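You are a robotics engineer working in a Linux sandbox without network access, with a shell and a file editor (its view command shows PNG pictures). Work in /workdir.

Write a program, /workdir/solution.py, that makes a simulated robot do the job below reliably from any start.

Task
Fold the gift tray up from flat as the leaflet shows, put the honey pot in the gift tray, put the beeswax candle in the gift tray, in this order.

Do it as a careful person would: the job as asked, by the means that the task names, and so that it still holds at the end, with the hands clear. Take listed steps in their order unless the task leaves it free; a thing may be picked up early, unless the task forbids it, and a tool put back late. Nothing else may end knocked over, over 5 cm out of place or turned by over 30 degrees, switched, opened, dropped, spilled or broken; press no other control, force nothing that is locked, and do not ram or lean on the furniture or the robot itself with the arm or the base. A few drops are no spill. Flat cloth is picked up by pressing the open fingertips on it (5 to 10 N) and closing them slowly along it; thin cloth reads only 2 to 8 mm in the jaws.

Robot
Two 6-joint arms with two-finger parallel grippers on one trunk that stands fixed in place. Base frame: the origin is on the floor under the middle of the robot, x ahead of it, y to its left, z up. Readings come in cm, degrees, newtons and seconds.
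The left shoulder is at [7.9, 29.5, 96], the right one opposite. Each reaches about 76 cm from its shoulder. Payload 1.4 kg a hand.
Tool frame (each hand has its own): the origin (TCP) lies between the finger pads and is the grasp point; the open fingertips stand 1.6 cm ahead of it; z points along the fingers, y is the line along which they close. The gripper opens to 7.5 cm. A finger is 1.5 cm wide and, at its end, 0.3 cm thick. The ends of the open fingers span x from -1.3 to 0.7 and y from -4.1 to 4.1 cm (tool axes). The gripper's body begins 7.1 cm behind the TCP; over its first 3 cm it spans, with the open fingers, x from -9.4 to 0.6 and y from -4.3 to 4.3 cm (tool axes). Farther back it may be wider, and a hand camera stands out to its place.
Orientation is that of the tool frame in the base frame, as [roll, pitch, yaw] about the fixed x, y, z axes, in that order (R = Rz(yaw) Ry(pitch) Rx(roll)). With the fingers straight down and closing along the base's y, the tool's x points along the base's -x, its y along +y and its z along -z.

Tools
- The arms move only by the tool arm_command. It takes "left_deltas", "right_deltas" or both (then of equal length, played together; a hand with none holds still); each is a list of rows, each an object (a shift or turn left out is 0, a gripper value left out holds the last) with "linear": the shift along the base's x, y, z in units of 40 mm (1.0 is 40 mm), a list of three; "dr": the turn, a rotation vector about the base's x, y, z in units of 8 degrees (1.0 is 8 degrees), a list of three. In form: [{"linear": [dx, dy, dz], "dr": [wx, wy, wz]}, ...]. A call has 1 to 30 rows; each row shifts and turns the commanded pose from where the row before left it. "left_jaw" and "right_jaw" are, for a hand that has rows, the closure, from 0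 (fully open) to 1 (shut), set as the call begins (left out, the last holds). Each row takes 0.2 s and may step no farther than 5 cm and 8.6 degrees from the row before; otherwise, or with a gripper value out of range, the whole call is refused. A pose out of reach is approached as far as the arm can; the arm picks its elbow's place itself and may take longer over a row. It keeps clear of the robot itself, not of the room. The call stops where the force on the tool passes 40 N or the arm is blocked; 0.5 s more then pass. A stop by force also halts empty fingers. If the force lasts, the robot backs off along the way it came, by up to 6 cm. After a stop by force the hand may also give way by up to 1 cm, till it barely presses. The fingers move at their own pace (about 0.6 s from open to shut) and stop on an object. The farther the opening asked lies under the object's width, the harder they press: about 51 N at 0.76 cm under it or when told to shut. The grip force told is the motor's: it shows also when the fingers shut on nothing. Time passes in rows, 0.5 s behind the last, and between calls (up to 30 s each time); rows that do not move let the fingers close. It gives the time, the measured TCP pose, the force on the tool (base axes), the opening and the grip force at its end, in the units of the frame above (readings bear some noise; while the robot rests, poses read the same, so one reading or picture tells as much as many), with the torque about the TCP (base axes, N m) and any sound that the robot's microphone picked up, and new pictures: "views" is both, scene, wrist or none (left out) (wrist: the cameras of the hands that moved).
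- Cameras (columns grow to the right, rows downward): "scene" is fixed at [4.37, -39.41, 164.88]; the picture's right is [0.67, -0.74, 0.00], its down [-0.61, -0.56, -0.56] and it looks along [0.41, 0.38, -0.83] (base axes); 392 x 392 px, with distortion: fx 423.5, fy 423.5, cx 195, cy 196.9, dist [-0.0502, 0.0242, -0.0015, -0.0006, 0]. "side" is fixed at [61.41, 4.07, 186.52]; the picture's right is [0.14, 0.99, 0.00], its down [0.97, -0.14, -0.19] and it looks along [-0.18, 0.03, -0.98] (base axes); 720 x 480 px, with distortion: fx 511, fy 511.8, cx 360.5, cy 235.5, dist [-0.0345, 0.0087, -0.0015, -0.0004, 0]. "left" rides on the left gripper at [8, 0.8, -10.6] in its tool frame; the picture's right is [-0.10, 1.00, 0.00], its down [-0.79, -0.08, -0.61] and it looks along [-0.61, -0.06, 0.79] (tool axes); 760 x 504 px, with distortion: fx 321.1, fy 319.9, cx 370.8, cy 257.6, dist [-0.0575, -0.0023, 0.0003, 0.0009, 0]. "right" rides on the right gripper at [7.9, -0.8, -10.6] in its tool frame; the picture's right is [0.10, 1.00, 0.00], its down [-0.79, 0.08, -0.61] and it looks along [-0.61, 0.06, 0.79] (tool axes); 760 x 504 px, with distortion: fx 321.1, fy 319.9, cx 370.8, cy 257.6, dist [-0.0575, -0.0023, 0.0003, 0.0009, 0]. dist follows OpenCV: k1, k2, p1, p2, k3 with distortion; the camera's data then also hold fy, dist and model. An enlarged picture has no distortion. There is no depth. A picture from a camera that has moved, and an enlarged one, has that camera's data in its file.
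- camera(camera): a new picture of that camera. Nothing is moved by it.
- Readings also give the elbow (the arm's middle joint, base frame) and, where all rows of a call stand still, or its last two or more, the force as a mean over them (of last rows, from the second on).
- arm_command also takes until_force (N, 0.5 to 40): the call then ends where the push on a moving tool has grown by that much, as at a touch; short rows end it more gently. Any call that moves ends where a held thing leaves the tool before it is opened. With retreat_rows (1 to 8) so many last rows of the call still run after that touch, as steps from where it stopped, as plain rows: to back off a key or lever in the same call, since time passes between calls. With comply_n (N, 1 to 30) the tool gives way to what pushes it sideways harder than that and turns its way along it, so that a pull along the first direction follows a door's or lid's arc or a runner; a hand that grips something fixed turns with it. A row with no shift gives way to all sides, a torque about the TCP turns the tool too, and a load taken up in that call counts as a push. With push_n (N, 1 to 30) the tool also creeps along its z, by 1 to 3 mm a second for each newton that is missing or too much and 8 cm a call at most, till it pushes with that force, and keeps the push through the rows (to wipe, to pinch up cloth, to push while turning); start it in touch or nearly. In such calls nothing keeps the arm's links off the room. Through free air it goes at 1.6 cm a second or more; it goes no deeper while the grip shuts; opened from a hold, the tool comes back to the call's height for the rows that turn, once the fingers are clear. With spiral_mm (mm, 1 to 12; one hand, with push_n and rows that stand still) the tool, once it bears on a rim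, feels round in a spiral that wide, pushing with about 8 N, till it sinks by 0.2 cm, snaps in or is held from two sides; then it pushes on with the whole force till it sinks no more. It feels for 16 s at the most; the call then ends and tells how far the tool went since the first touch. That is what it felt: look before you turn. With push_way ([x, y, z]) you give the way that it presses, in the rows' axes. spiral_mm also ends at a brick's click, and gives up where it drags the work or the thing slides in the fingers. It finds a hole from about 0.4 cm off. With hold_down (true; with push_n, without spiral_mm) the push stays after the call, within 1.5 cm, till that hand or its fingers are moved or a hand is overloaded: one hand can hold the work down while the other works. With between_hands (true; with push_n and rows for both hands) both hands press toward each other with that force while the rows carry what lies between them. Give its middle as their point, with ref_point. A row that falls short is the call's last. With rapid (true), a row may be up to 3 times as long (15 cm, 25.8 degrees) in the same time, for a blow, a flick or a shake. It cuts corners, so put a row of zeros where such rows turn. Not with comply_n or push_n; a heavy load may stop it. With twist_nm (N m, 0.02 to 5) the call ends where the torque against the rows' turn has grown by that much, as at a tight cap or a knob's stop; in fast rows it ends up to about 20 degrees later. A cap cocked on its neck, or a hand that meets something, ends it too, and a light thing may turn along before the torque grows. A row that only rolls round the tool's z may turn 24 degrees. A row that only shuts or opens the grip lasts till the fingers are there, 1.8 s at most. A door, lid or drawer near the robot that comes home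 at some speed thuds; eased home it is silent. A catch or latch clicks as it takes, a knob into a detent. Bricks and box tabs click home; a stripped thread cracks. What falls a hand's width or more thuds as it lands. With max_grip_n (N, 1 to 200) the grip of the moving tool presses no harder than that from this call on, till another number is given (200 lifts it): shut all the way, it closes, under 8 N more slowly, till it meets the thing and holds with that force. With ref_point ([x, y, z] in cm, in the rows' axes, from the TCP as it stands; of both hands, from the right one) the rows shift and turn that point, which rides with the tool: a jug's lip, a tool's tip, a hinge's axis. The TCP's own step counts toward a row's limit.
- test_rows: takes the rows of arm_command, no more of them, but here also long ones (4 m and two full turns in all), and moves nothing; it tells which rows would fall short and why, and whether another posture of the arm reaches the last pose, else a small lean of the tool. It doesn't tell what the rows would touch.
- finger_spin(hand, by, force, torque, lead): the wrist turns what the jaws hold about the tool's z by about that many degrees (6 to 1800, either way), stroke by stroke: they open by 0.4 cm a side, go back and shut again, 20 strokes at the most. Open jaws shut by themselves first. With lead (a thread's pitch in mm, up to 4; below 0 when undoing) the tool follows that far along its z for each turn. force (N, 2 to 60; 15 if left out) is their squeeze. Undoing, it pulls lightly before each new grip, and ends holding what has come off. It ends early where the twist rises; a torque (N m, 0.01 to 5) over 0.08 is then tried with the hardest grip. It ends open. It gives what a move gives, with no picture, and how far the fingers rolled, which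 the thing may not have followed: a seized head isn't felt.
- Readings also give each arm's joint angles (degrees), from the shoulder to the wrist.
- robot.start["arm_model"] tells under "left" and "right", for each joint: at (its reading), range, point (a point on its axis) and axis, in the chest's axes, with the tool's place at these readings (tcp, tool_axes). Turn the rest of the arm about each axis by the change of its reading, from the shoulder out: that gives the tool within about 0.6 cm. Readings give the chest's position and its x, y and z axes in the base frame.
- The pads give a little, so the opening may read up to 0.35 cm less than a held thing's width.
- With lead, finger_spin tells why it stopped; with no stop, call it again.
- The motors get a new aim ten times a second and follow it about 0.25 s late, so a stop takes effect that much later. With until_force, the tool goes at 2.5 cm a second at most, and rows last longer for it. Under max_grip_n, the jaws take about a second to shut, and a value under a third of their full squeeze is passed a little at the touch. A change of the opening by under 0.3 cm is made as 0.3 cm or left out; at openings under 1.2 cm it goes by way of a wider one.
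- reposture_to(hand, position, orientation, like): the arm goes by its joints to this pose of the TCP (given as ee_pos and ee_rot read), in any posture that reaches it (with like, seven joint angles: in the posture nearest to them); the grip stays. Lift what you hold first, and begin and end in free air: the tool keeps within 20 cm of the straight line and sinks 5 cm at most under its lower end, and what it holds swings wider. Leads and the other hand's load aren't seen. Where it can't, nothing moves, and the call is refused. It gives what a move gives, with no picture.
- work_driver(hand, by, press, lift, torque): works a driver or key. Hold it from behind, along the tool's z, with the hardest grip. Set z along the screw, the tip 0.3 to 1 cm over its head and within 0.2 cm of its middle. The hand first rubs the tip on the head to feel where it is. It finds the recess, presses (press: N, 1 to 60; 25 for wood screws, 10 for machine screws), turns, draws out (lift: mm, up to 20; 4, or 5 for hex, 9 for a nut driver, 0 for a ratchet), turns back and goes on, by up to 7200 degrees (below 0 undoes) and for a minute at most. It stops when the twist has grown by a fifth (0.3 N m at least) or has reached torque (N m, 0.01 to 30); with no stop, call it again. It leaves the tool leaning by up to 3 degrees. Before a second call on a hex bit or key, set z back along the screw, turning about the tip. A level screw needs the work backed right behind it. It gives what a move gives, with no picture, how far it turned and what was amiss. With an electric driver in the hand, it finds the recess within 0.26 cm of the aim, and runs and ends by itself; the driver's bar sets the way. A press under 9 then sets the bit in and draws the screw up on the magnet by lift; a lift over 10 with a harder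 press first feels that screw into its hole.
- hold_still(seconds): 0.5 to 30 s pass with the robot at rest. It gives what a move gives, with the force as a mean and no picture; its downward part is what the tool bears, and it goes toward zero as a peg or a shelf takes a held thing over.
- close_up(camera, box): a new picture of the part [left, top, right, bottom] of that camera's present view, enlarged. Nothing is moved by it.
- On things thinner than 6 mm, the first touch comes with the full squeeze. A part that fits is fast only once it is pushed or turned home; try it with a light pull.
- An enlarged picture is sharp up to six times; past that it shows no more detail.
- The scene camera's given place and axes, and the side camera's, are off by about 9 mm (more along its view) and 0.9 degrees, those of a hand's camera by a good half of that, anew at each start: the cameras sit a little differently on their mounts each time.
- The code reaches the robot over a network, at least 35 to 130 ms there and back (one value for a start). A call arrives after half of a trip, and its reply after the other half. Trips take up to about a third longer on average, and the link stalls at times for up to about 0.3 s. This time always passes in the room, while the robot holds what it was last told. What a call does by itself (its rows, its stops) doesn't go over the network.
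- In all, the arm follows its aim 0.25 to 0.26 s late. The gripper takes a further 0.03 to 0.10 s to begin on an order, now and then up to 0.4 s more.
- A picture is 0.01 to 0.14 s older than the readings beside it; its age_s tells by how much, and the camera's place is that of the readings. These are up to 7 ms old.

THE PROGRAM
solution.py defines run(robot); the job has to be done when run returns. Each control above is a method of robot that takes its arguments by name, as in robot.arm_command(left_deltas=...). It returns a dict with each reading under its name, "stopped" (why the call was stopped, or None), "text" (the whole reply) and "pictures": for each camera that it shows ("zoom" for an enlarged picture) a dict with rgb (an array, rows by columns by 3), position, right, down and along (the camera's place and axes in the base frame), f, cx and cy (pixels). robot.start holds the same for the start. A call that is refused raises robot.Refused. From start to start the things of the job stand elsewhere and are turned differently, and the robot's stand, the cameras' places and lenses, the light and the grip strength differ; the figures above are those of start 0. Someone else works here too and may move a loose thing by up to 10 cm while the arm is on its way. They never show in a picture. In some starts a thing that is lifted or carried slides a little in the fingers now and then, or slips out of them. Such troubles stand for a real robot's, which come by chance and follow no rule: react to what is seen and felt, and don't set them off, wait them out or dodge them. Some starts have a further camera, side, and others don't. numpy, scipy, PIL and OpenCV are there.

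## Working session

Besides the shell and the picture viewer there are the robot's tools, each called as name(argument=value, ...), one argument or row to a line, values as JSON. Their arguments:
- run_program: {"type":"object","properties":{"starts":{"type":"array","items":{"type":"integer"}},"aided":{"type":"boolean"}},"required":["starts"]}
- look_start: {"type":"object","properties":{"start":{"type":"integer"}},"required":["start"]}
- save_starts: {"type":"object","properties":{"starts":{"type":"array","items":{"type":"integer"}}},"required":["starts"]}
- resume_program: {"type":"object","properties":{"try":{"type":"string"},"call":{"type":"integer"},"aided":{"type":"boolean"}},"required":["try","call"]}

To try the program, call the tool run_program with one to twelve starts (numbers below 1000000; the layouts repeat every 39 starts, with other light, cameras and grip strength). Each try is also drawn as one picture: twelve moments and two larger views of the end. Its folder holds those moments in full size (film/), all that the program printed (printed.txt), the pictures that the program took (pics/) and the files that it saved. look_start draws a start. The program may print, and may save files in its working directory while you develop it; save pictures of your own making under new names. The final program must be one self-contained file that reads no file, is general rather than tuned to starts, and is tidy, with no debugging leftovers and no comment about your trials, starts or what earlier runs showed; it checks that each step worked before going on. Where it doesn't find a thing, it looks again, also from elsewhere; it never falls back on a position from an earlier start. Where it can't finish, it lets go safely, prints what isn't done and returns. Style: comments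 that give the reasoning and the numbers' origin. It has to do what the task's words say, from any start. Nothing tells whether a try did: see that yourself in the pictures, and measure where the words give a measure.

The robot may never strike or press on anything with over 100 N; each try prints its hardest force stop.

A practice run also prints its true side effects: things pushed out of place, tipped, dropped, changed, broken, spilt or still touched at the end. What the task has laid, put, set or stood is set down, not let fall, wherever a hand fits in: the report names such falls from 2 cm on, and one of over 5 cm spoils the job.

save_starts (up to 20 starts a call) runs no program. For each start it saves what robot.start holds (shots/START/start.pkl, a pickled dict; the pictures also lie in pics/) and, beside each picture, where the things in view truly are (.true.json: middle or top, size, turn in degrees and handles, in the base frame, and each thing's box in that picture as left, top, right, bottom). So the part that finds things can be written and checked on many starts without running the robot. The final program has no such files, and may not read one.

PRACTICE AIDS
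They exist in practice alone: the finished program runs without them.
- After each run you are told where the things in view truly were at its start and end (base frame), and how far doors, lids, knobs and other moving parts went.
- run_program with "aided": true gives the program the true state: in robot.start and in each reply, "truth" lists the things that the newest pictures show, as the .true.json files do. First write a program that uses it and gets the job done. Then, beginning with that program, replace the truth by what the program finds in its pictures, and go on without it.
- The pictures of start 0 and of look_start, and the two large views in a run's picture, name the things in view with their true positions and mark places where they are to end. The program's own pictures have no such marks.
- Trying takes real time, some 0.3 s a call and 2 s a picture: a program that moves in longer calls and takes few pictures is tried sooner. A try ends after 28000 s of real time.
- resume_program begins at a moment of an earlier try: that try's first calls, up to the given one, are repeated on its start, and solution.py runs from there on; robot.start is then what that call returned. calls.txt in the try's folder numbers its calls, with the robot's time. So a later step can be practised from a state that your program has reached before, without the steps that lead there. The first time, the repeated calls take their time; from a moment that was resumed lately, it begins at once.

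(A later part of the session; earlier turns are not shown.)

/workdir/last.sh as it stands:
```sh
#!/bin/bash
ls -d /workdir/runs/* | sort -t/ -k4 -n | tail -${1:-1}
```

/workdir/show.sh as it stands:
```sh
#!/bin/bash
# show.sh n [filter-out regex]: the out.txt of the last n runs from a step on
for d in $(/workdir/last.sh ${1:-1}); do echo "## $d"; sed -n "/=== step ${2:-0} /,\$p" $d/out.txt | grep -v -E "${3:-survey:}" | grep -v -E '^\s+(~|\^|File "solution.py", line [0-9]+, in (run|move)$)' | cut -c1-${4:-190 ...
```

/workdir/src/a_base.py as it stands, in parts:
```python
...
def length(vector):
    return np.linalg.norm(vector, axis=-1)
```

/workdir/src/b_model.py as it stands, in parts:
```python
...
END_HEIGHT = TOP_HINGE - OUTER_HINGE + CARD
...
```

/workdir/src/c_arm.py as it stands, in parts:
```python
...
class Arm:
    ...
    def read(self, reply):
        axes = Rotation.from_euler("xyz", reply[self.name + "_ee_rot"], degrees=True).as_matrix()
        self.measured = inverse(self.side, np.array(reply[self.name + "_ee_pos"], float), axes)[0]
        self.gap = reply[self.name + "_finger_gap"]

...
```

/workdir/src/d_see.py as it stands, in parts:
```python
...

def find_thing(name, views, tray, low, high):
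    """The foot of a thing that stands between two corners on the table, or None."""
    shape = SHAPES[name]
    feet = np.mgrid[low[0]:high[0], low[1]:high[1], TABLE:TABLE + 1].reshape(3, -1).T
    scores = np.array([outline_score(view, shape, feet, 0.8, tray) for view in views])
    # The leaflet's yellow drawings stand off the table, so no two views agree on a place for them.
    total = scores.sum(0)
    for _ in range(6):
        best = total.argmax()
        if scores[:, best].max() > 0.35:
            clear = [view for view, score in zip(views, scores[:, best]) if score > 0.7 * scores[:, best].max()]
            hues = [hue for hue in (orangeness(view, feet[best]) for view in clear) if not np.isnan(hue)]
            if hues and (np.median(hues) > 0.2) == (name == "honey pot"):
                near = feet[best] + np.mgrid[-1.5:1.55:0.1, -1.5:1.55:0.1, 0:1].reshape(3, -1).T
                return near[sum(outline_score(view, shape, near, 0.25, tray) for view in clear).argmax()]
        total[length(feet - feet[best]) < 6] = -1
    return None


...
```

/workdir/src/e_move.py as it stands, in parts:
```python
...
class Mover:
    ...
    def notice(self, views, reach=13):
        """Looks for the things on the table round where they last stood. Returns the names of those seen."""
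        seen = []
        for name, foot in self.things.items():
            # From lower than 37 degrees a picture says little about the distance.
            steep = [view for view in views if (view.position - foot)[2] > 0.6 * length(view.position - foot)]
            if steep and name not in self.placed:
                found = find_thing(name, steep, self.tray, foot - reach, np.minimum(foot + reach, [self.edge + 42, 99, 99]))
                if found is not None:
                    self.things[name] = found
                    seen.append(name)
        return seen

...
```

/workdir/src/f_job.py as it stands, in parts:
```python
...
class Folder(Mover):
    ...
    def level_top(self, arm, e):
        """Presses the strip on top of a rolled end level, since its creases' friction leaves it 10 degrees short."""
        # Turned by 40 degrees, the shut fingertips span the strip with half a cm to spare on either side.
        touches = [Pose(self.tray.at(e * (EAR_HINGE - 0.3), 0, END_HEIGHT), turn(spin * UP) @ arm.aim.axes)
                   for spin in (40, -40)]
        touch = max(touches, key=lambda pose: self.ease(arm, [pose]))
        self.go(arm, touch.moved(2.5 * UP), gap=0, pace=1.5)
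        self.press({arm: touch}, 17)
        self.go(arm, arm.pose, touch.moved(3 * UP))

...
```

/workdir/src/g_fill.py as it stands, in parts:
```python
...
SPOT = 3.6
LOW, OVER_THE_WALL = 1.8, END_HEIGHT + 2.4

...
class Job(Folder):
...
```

resume_program(
  try="045_start3",
  call=420,
  aided=true,
)

```text
start 3: the program ran to its end; ended at 818 s after 79 calls; force stops 0; side effects: none; picture: runs/047_start3/film.png
truly, at the start (base frame, cm): gift tray middle [39.7, -2.0, 74.1], turned 68.0 degrees; honey pot middle [46.1, 36.5, 77.2], turned -99.0 degrees; gift tray inside top [39.3, -1.9, 74.3], turned 68.0 degrees; beeswax candle middle [44.3, -27.4, 76.7], turned -88.0 degrees; gift tray right back ear middle [36.1, 11.2, 74.1], turned to -0.0 degrees (shut 90.0, open 0.0); gift tray back wall middle [32.0, 1.0, 74.1], turned to -0.0 degrees (shut 90.0, open 0.0); gift tray right outer wall middle [43.9, 8.7, 74.1], turned to 0.0 degrees (shut 90.0, open 0.0); gift tray right wall top middle [45.0, 11.4, 74.1], turned to -0.0 degrees (shut 90.0, open 0.0); gift tray right inner wall middle [46.1, 14.2, 74.1], turned to -0.0 degrees (shut 90.0, open 0.0); gift tray right front ear middle [51.3, 5.1, 74.1], turned to -0.0 degrees (shut 90.0, open 0.0); gift tray left back ear middle [28.0, -9.2, 74.1], turned to 0.0 degrees (shut 90.0, open 0.0); gift tray front wall middle [47.4, -5.1, 74.1], turned to -0.0 degrees (shut 90.0, open 0.0); gift tray left outer wall middle [35.4, -12.7, 74.1], turned to 0.0 degrees (shut 90.0, open 0.0); gift tray left wall top middle [34.3, -15.5, 74.1], turned to -0.0 degrees (shut 90.0, open 0.0); gift tray left front ear middle [43.2, -15.2, 74.1], turned to -0.0 degrees (shut 90.0, open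 0.0); gift tray left inner wall middle [33.2, -18.2, 74.1], turned to -0.0 degrees (shut 90.0, open 0.0)
truly, at the end (base frame, cm): gift tray middle [33.1, -0.1, 74.1], turned 88.0 degrees; honey pot middle [32.8, 3.6, 77.5], turned -119.0 degrees; gift tray inside top [32.7, -0.1, 74.3], turned 88.0 degrees; beeswax candle middle [32.5, -4.0, 77.0], turned -87.0 degrees; gift tray left wall top middle [32.8, -8.6, 79.5], turned to 83.7 degrees (shut 90.0, open 0.0); gift tray right wall top middle [33.4, 8.4, 79.5], turned to 87.9 degrees (shut 90.0, open 0.0); gift tray left outer wall middle [32.8, -9.0, 76.8], turned to 89.5 degrees (shut 90.0, open 0.0); gift tray right outer wall middle [33.4, 8.7, 76.8], turned to 89.5 degrees (shut 90.0, open 0.0); gift tray left inner wall middle [32.8, -8.2, 76.9], turned to 95.5 degrees (shut 90.0, open 0.0); gift tray right inner wall middle [33.3, 8.0, 76.9], turned to 91.4 degrees (shut 90.0, open 0.0); gift tray left back ear middle [29.6, -8.5, 76.7], turned to 89.5 degrees (shut 90.0, open 0.0); gift tray left front ear middle [36.0, -8.7, 76.7], turned to 89.5 degrees (shut 90.0, open 0.0); gift tray back wall middle [27.4, 0.1, 76.8], turned to 89.3 degrees (shut 90.0, open 0.0); gift tray front wall middle [38.8, -0.3, 76.8], turned to 89.3 degrees (shut 90.0, open 0.0); gift tray leaflet middle [71.5, 7.9, 87.3], turned -87.0 degrees
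truly, parts that move: gift tray right back ear turns from 90 (shut) to 0 (open) degrees: -0 at the start, -0 to 89.5 on the way, 89.4 at the end; gift tray back wall turns from 90 (shut) to 0 (open) degrees: -0 at the start, -0 to 89.3 on the way, 89.3 at the end; gift tray right outer wall turns from 90 (shut) to 0 (open) degrees: 0 at the start, 0 to 89.5 on the way, 89.5 at the end; gift tray right wall top turns from 90 (shut) to 0 (open) degrees: -0 at the start, -0 to 87.9 on the way, 87.9 at the end; gift tray right inner wall turns from 90 (shut) to 0 (open) degrees: -0 at the start, -0 to 91.4 on the way, 91.4 at the end; gift tray right front ear turns from 90 (shut) to 0 (open) degrees: -0 at the start, -0 to 89.5 on the way, 89.5 at the end; gift tray left back ear turns from 90 (shut) to 0 (open) degrees: 0 at the start, 0 to 90.2 on the way, 89.5 at the end; gift tray front wall turns from 90 (shut) to 0 (open) degrees: -0 at the start, -0 to 89.3 on the way, 89.3 at the end
put_in: the honey pot was not seen
finished after 25 steps
```

```bash
cd /workdir && ./show.sh 1 21 'withdraw|review:|let_go|press:|pin:|insist|swing|take:|set_wall:|raise_end:|begin_al| fit[0-9]+ ' 200
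```

```text
## /workdir/runs/047_start3
=== step 21 call 420 t668
>>> roll_end [-1]
   test left han (row 6: the arm would meet the robot's body; short by 3.5 cm and 6.0 degrees; no clear pos
   choose roll an end 200 best 0.9 took 0.4 [] r cam176 tilt0 way0 l cam86 tilt28 way-45
   !! 441 ['stopped=stopped in row 2 (right hand): the held thing left the tool; the commanded pose is now the measured one']
444 t707 seat_tabs:1494 r 34.2,-8.6,0.9 off -0.3,0.2,-0.4 1° gap 0.84 58N
445 t708 seat_tabs:1495 r 34.2,-8.6,0.9 off -0.3,0.2,-0.4 1° gap 0.84 58N
446 t709 seat_tabs:1497 r 34.2,-8.6,0.9 off -0.3,0.2,-0.4 1° gap 0.9 10N
   !! 447 ['heard=click, click']
447 t713 seat_tabs:1498 r 34.2,-8.6,0.4 off -0.4,0.1,-0.1 1° gap 0.92 6N F [  0.   0. -11.]
448 t714 seat_tabs:1499 r 33.8,-8.4,0.3 off -0.2,0.2,0.0 0° gap 0.92 6N
449 t715 seat_tabs:1503 r 33.8,-8.4,0.3 off -0.3,-0.7,0.1 2° gap 3.01
450 t717 seat_tabs:1504 r 34.2,-8.6,7.9 off 0.2,-0.3,-0.2 1° gap 3.04
452 t723 roll_end:1486 l 33.5,14.0,20.6 off -0.4,0.2,-0.4 0° gap 0.0
453 t725 level_top:1512 r 34.2,-8.3,8.1 off 0.1,-0.2,0.0 2° gap 0.0
456 t732 level_top:1514 r 34.2,-8.3,8.6 off 0.1,-0.1,-0.4 0° gap 0.0
   notice h [46.8 37.6] T[46.1, 36.5, 77.2] b [ 46.2 -27. ] T[44.3, -27.4, 76.7] 0.1s
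<<< (34.4,0.5,0.0) y89.0 W89/89 E89/89/89/89 O89/90/90/89/90/90 | T (33.1,-0.1,0.0) y88.0 W89/89 E?/90/?/90 O89/88/91/90/84/96 edge 24.3
=== step 22 call 459 t736
>>> put_in ['honey pot']
   choose put the honey pot in the tray 374 best 2.8 took 2.8 [] l cam100 tilt0 way0 r cam167 tilt32 way86
   notice h? [46.8 37.6] T[46.1, 36.5, 77.2] b? [ 46.2 -27. ] T[44.3, -27.4, 76.7] 0.0s
FAILED the honey pot was not seen put_in:1580
   notice h [46.9 37.4] T[46.1, 36.5, 77.2] b [ 46.2 -26.9] T[44.3, -27.4, 76.7] 0.0s
<<< (34.3,0.5,0.0) y88.9 W89/89 E89/89/89/89 O90/90/90/89/90/90 | T (33.1,-0.1,0.0) y88.0 W89/89 E?/90/?/90 O89/88/91/90/84/96 edge 24.3
=== step 23 call 467 t749
>>> put_in ['honey pot']
   choose put the honey pot in the tray 374 best 2.8 took 2.7 [] l cam100 tilt12 way-80 r cam167 tilt32 way86
   notice h [46.7 37.7] T[46.1, 36.5, 77.2] b? [ 46.2 -26.9] T[44.3, -27.4, 76.7] 0.0s
471 t756 put_in:1585 l 46.6,37.8,3.8 off -0.3,0.0,0.1 0° gap 7.5
472 t758 put_in:1586 l 46.8,37.6,2.3 off -0.1,0.1,0.2 0° gap 7.5
473 t761 put_in:1587 l 46.8,37.6,2.3 off -0.1,0.1,-0.1 0° gap 5.17 17N
474 t762 put_in:1589 l 46.8,37.6,4.1 off -1.0,-0.1,-1.4 2° gap 5.17 17N
475 t766 put_in:1590 l 38.6,15.1,4.3 off -0.7,0.3,-0.9 2° gap 5.17 17N
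477 t772 put_in:1595 l 34.4,4.0,4.6 off -0.5,0.4,-0.6 1° gap 5.17 17N
478 t775 put_in:1598 l 34.4,4.0,2.3 off -0.5,0.4,0.5 1° gap 5.17 17N
479 t776 put_in:1602 l 34.4,4.0,2.3 off -0.1,0.1,-0.1 0° gap 6.75
480 t778 put_in:1603 l 34.4,4.0,10.3 off 0.1,-0.0,-0.5 0° gap 6.75
   notice h? [34.35  4.08] T[32.8, 3.6, 77.5] b [ 46.2 -26.9] T[44.3, -27.4, 76.7] 0.0s
<<< (34.4,0.6,0.0) y89.0 W89/89 E89/89/89/89 O89/90/90/89/90/90 | T (33.1,-0.1,0.0) y88.0 W89/89 E?/90/?/90 O89/88/91/90/84/96 edge 24.3
=== step 24 call 483 t783
>>> put_in ['beeswax candle']
   choose put the beeswax candle in the tray 385 best 2.0 took 2.0 [] r cam-100 tilt24 way80 l cam-166 tilt28 way-80
   notice h? [34.35  4.08] T[32.8, 3.6, 77.5] b [ 46.1 -26.9] T[44.3, -27.4, 76.7] 0.0s
487 t791 put_in:1585 r 46.0,-27.2,2.1 off -0.3,-0.1,-0.1 1° gap 7.48
488 t793 put_in:1586 r 46.1,-26.6,0.8 off -0.1,-0.2,0.0 0° gap 7.48
489 t796 put_in:1587 r 46.1,-26.6,0.8 off -0.2,-0.1,-0.1 0° gap 4.38 16N
490 t798 put_in:1589 r 46.1,-26.6,2.6 off -0.3,-0.1,-0.6 1° gap 4.38 16N
491 t800 put_in:1590 r 39.8,-13.8,2.7 off -0.4,-0.1,-0.5 1° gap 4.38 17N
493 t806 put_in:1595 r 34.3,-2.8,3.1 off -0.3,-0.3,-0.3 1° gap 4.38 16N
494 t809 put_in:1598 r 34.3,-2.8,0.8 off -0.4,-0.3,0.3 1° gap 4.38 16N
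495 t811 put_in:1602 r 34.3,-2.8,0.8 off -0.1,-0.1,-0.0 0° gap 6.18
496 t813 put_in:1603 r 34.3,-2.8,8.8 off 0.1,-0.1,-0.2 0° gap 6.18
   notice h? [34.35  4.08] T[32.8, 3.6, 77.5] b? [34.29 -3.04] T[32.5, -4.0, 77.0] 0.0s
<<< (34.4,0.4,0.0) y88.9 W89/89 E89/89/89/89 O90/90/90/89/90/90 | T (33.1,-0.1,0.0) y88.0 W89/89 E?/90/?/90 O90/88/91/90/84/96 edge 24.2
=== step 25 call 499 t818
FINISHED
```

View /workdir/runs/047_start3/film.png

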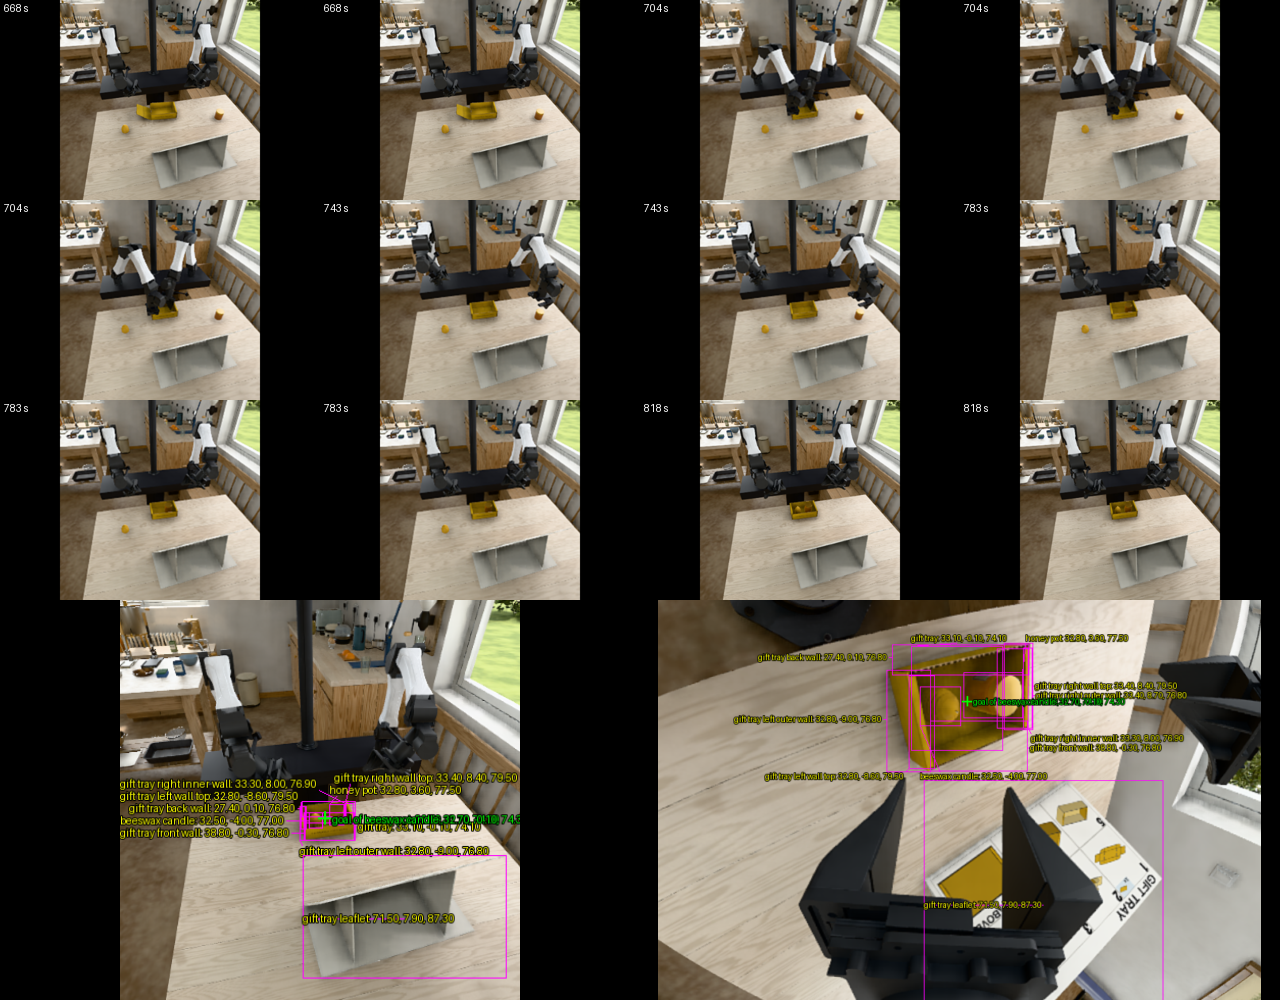

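```bash
cd /workdir && ls runs/047_start3 | grep "^p" | tr '\n' ' '; cat mont.py; python3 mont.py 047 2 0.8 p462 p470 p486 p482; grep -E "press:|level_top" runs/047_start3/out.txt
```

```text
p420_right.png p424_left.png p425_right.png p428_right.png p458_left.png p459_right.png p462_left.png p466_left.png p467_right.png p470_left.png p476_right.png p482_left.png p483_right.png p486_right.png p492_left.png p498_left.png p499_right.png pics printed.txt import sys,glob
from PIL import Image, ImageDraw
# usage: mont.py run cols scale names...
d=sys.argv[1]
if d=='last': d=sorted(glob.glob('runs/*'),key=lambda s:int(s.split('/')[1].split('_')[0]))[-1]
elif not d.startswith('runs'): d=glob.glob(f'runs/{int(d):03d}_*')[0]
cols=int(sys.argv[2]); sc=float(sys.argv[3]); fs=[]
for n in sys.argv[4:]: fs+=sorted(glob.glob(f'{d}/{n}*.png')+glob.glob(f'{d}/{n}*.jpg'))
ims=[Image.open(f).convert('RGB') for f in fs]
W=int(max(i.width for i in ims)*sc);H=int(max(i.height for i in ims)*sc)
m=Image.new('RGB',(W*min(cols,len(ims)),H*((len(ims)+cols-1)//cols)))
for k,(i,f) in enumerate(zip(ims,fs)):
    s=min(W/i.width,H/i.height); i=i.resize((int(i.width*s),int(i.height*s)),Image.LANCZOS); ImageDraw.Draw(i).text((3,3),f.split('/')[-1],fill=(255,0,0)); m.paste(i,((k%cols)*W,(k//cols)*H))
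m.save('v.png'); print(m.size)
(1216, 806)
426 t676 press:848 l 33.2,5.4,1.4 off -0.4,0.1,-0.3 1° gap 0.0
427 t679 press:851 l 33.2,5.4,0.6 off -0.6,0.4,-0.2 2° gap 0.0 F [  0.   0. -11.]
453 t725 level_top:1512 r 34.2,-8.3,8.1 off 0.1,-0.2,0.0 2° gap 0.0
454 t726 press:848 r 34.2,-8.3,6.4 off -0.0,-0.3,-0.1 1° gap 0.0
455 t731 press:851 r 34.2,-8.3,5.6 off -0.0,-0.3,0.0 1° gap 0.0 F [  0.   0. -17.]
456 t732 level_top:1514 r 34.2,-8.3,8.6 off 0.1,-0.1,-0.4 0° gap 0.0
```

View /workdir/v.png

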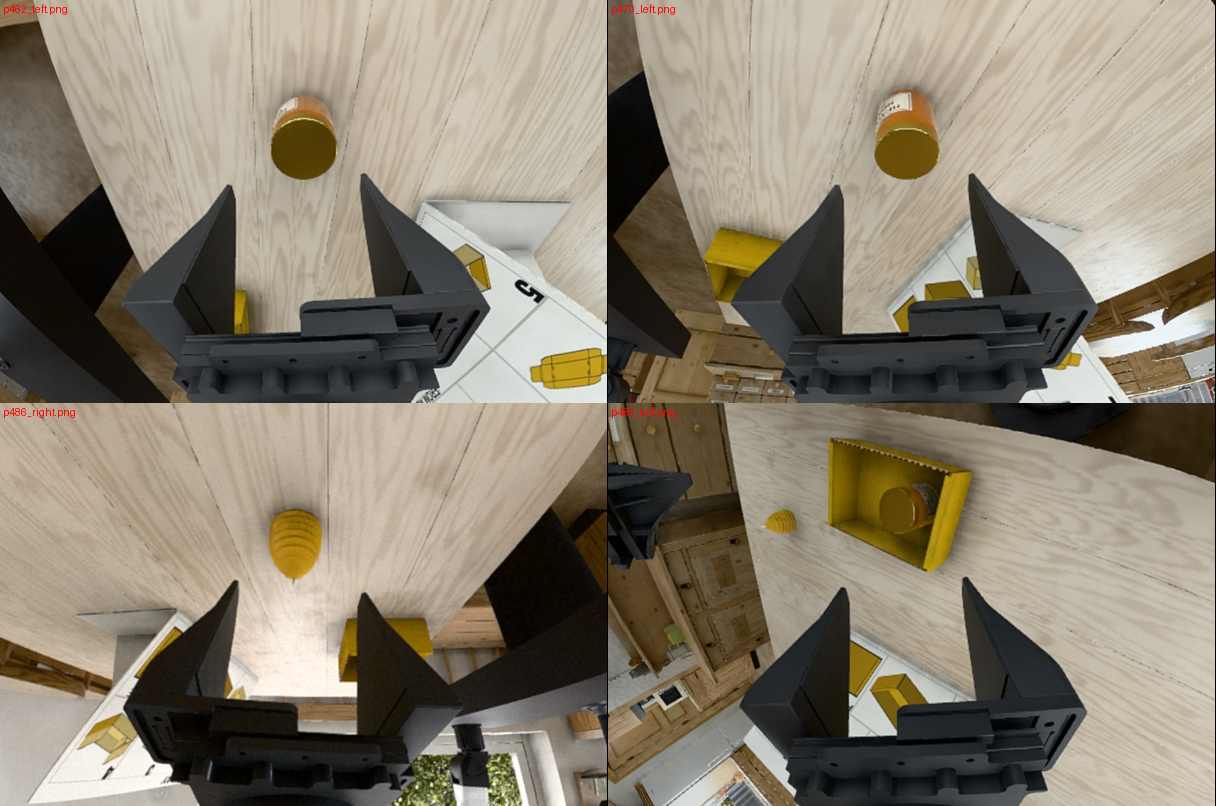

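```bash
cd /workdir && python3 - <<'E'
def sub(f,a,b,n=1):
    s=open(f).read(); assert s.count(a)>=1,(f,a); open(f,'w').write(s.replace(a,b) if n==0 else s.replace(a,b,n))
sub('src/d_see.py','''def find_thing(name, views, tray, low, high):
    """The foot of a thing that stands between two corners on the table, or None."""''','''def find_thing(name, views, tray, low, high, alone=False):
    """The foot of a thing that stands between two corners on the table, or None.

    Unless it is known to be alone there, its colour has to tell it from the other thing.
    """''')
sub('src/d_see.py','''            if hues and (np.median(hues) > 0.2) == (name == "honey pot"):''','''            if alone or hues and (np.median(hues) > 0.2) == (name == "honey pot"):''')
sub('src/e_move.py','''                found = find_thing(name, steep, self.tray, foot - reach, np.minimum(foot + reach, [self.edge + 42, 99, 99]))
''','''                alone = sum(length(other - foot) < 2 * reach for other in self.things.values()) == 1
                low, high = np.clip([foot[:2] - reach, foot[:2] + reach], [self.edge, -99], [self.edge + 42, 99])
                found = find_thing(name, steep, self.tray, low, high, alone)
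''')
sub('src/f_job.py','EAR_HINGE - 0.3), 0, END_HEIGHT','EAR_HINGE - 0.45), 0, END_HEIGHT')
sub('src/g_fill.py','END_HEIGHT + 2.4','END_HEIGHT + 3.0')
E
cat > dev/nofold.py <<'E'

Job.next_fold=lambda self:None
E
X=nofold python3 mk.py 8
```

```text
(no output)
```

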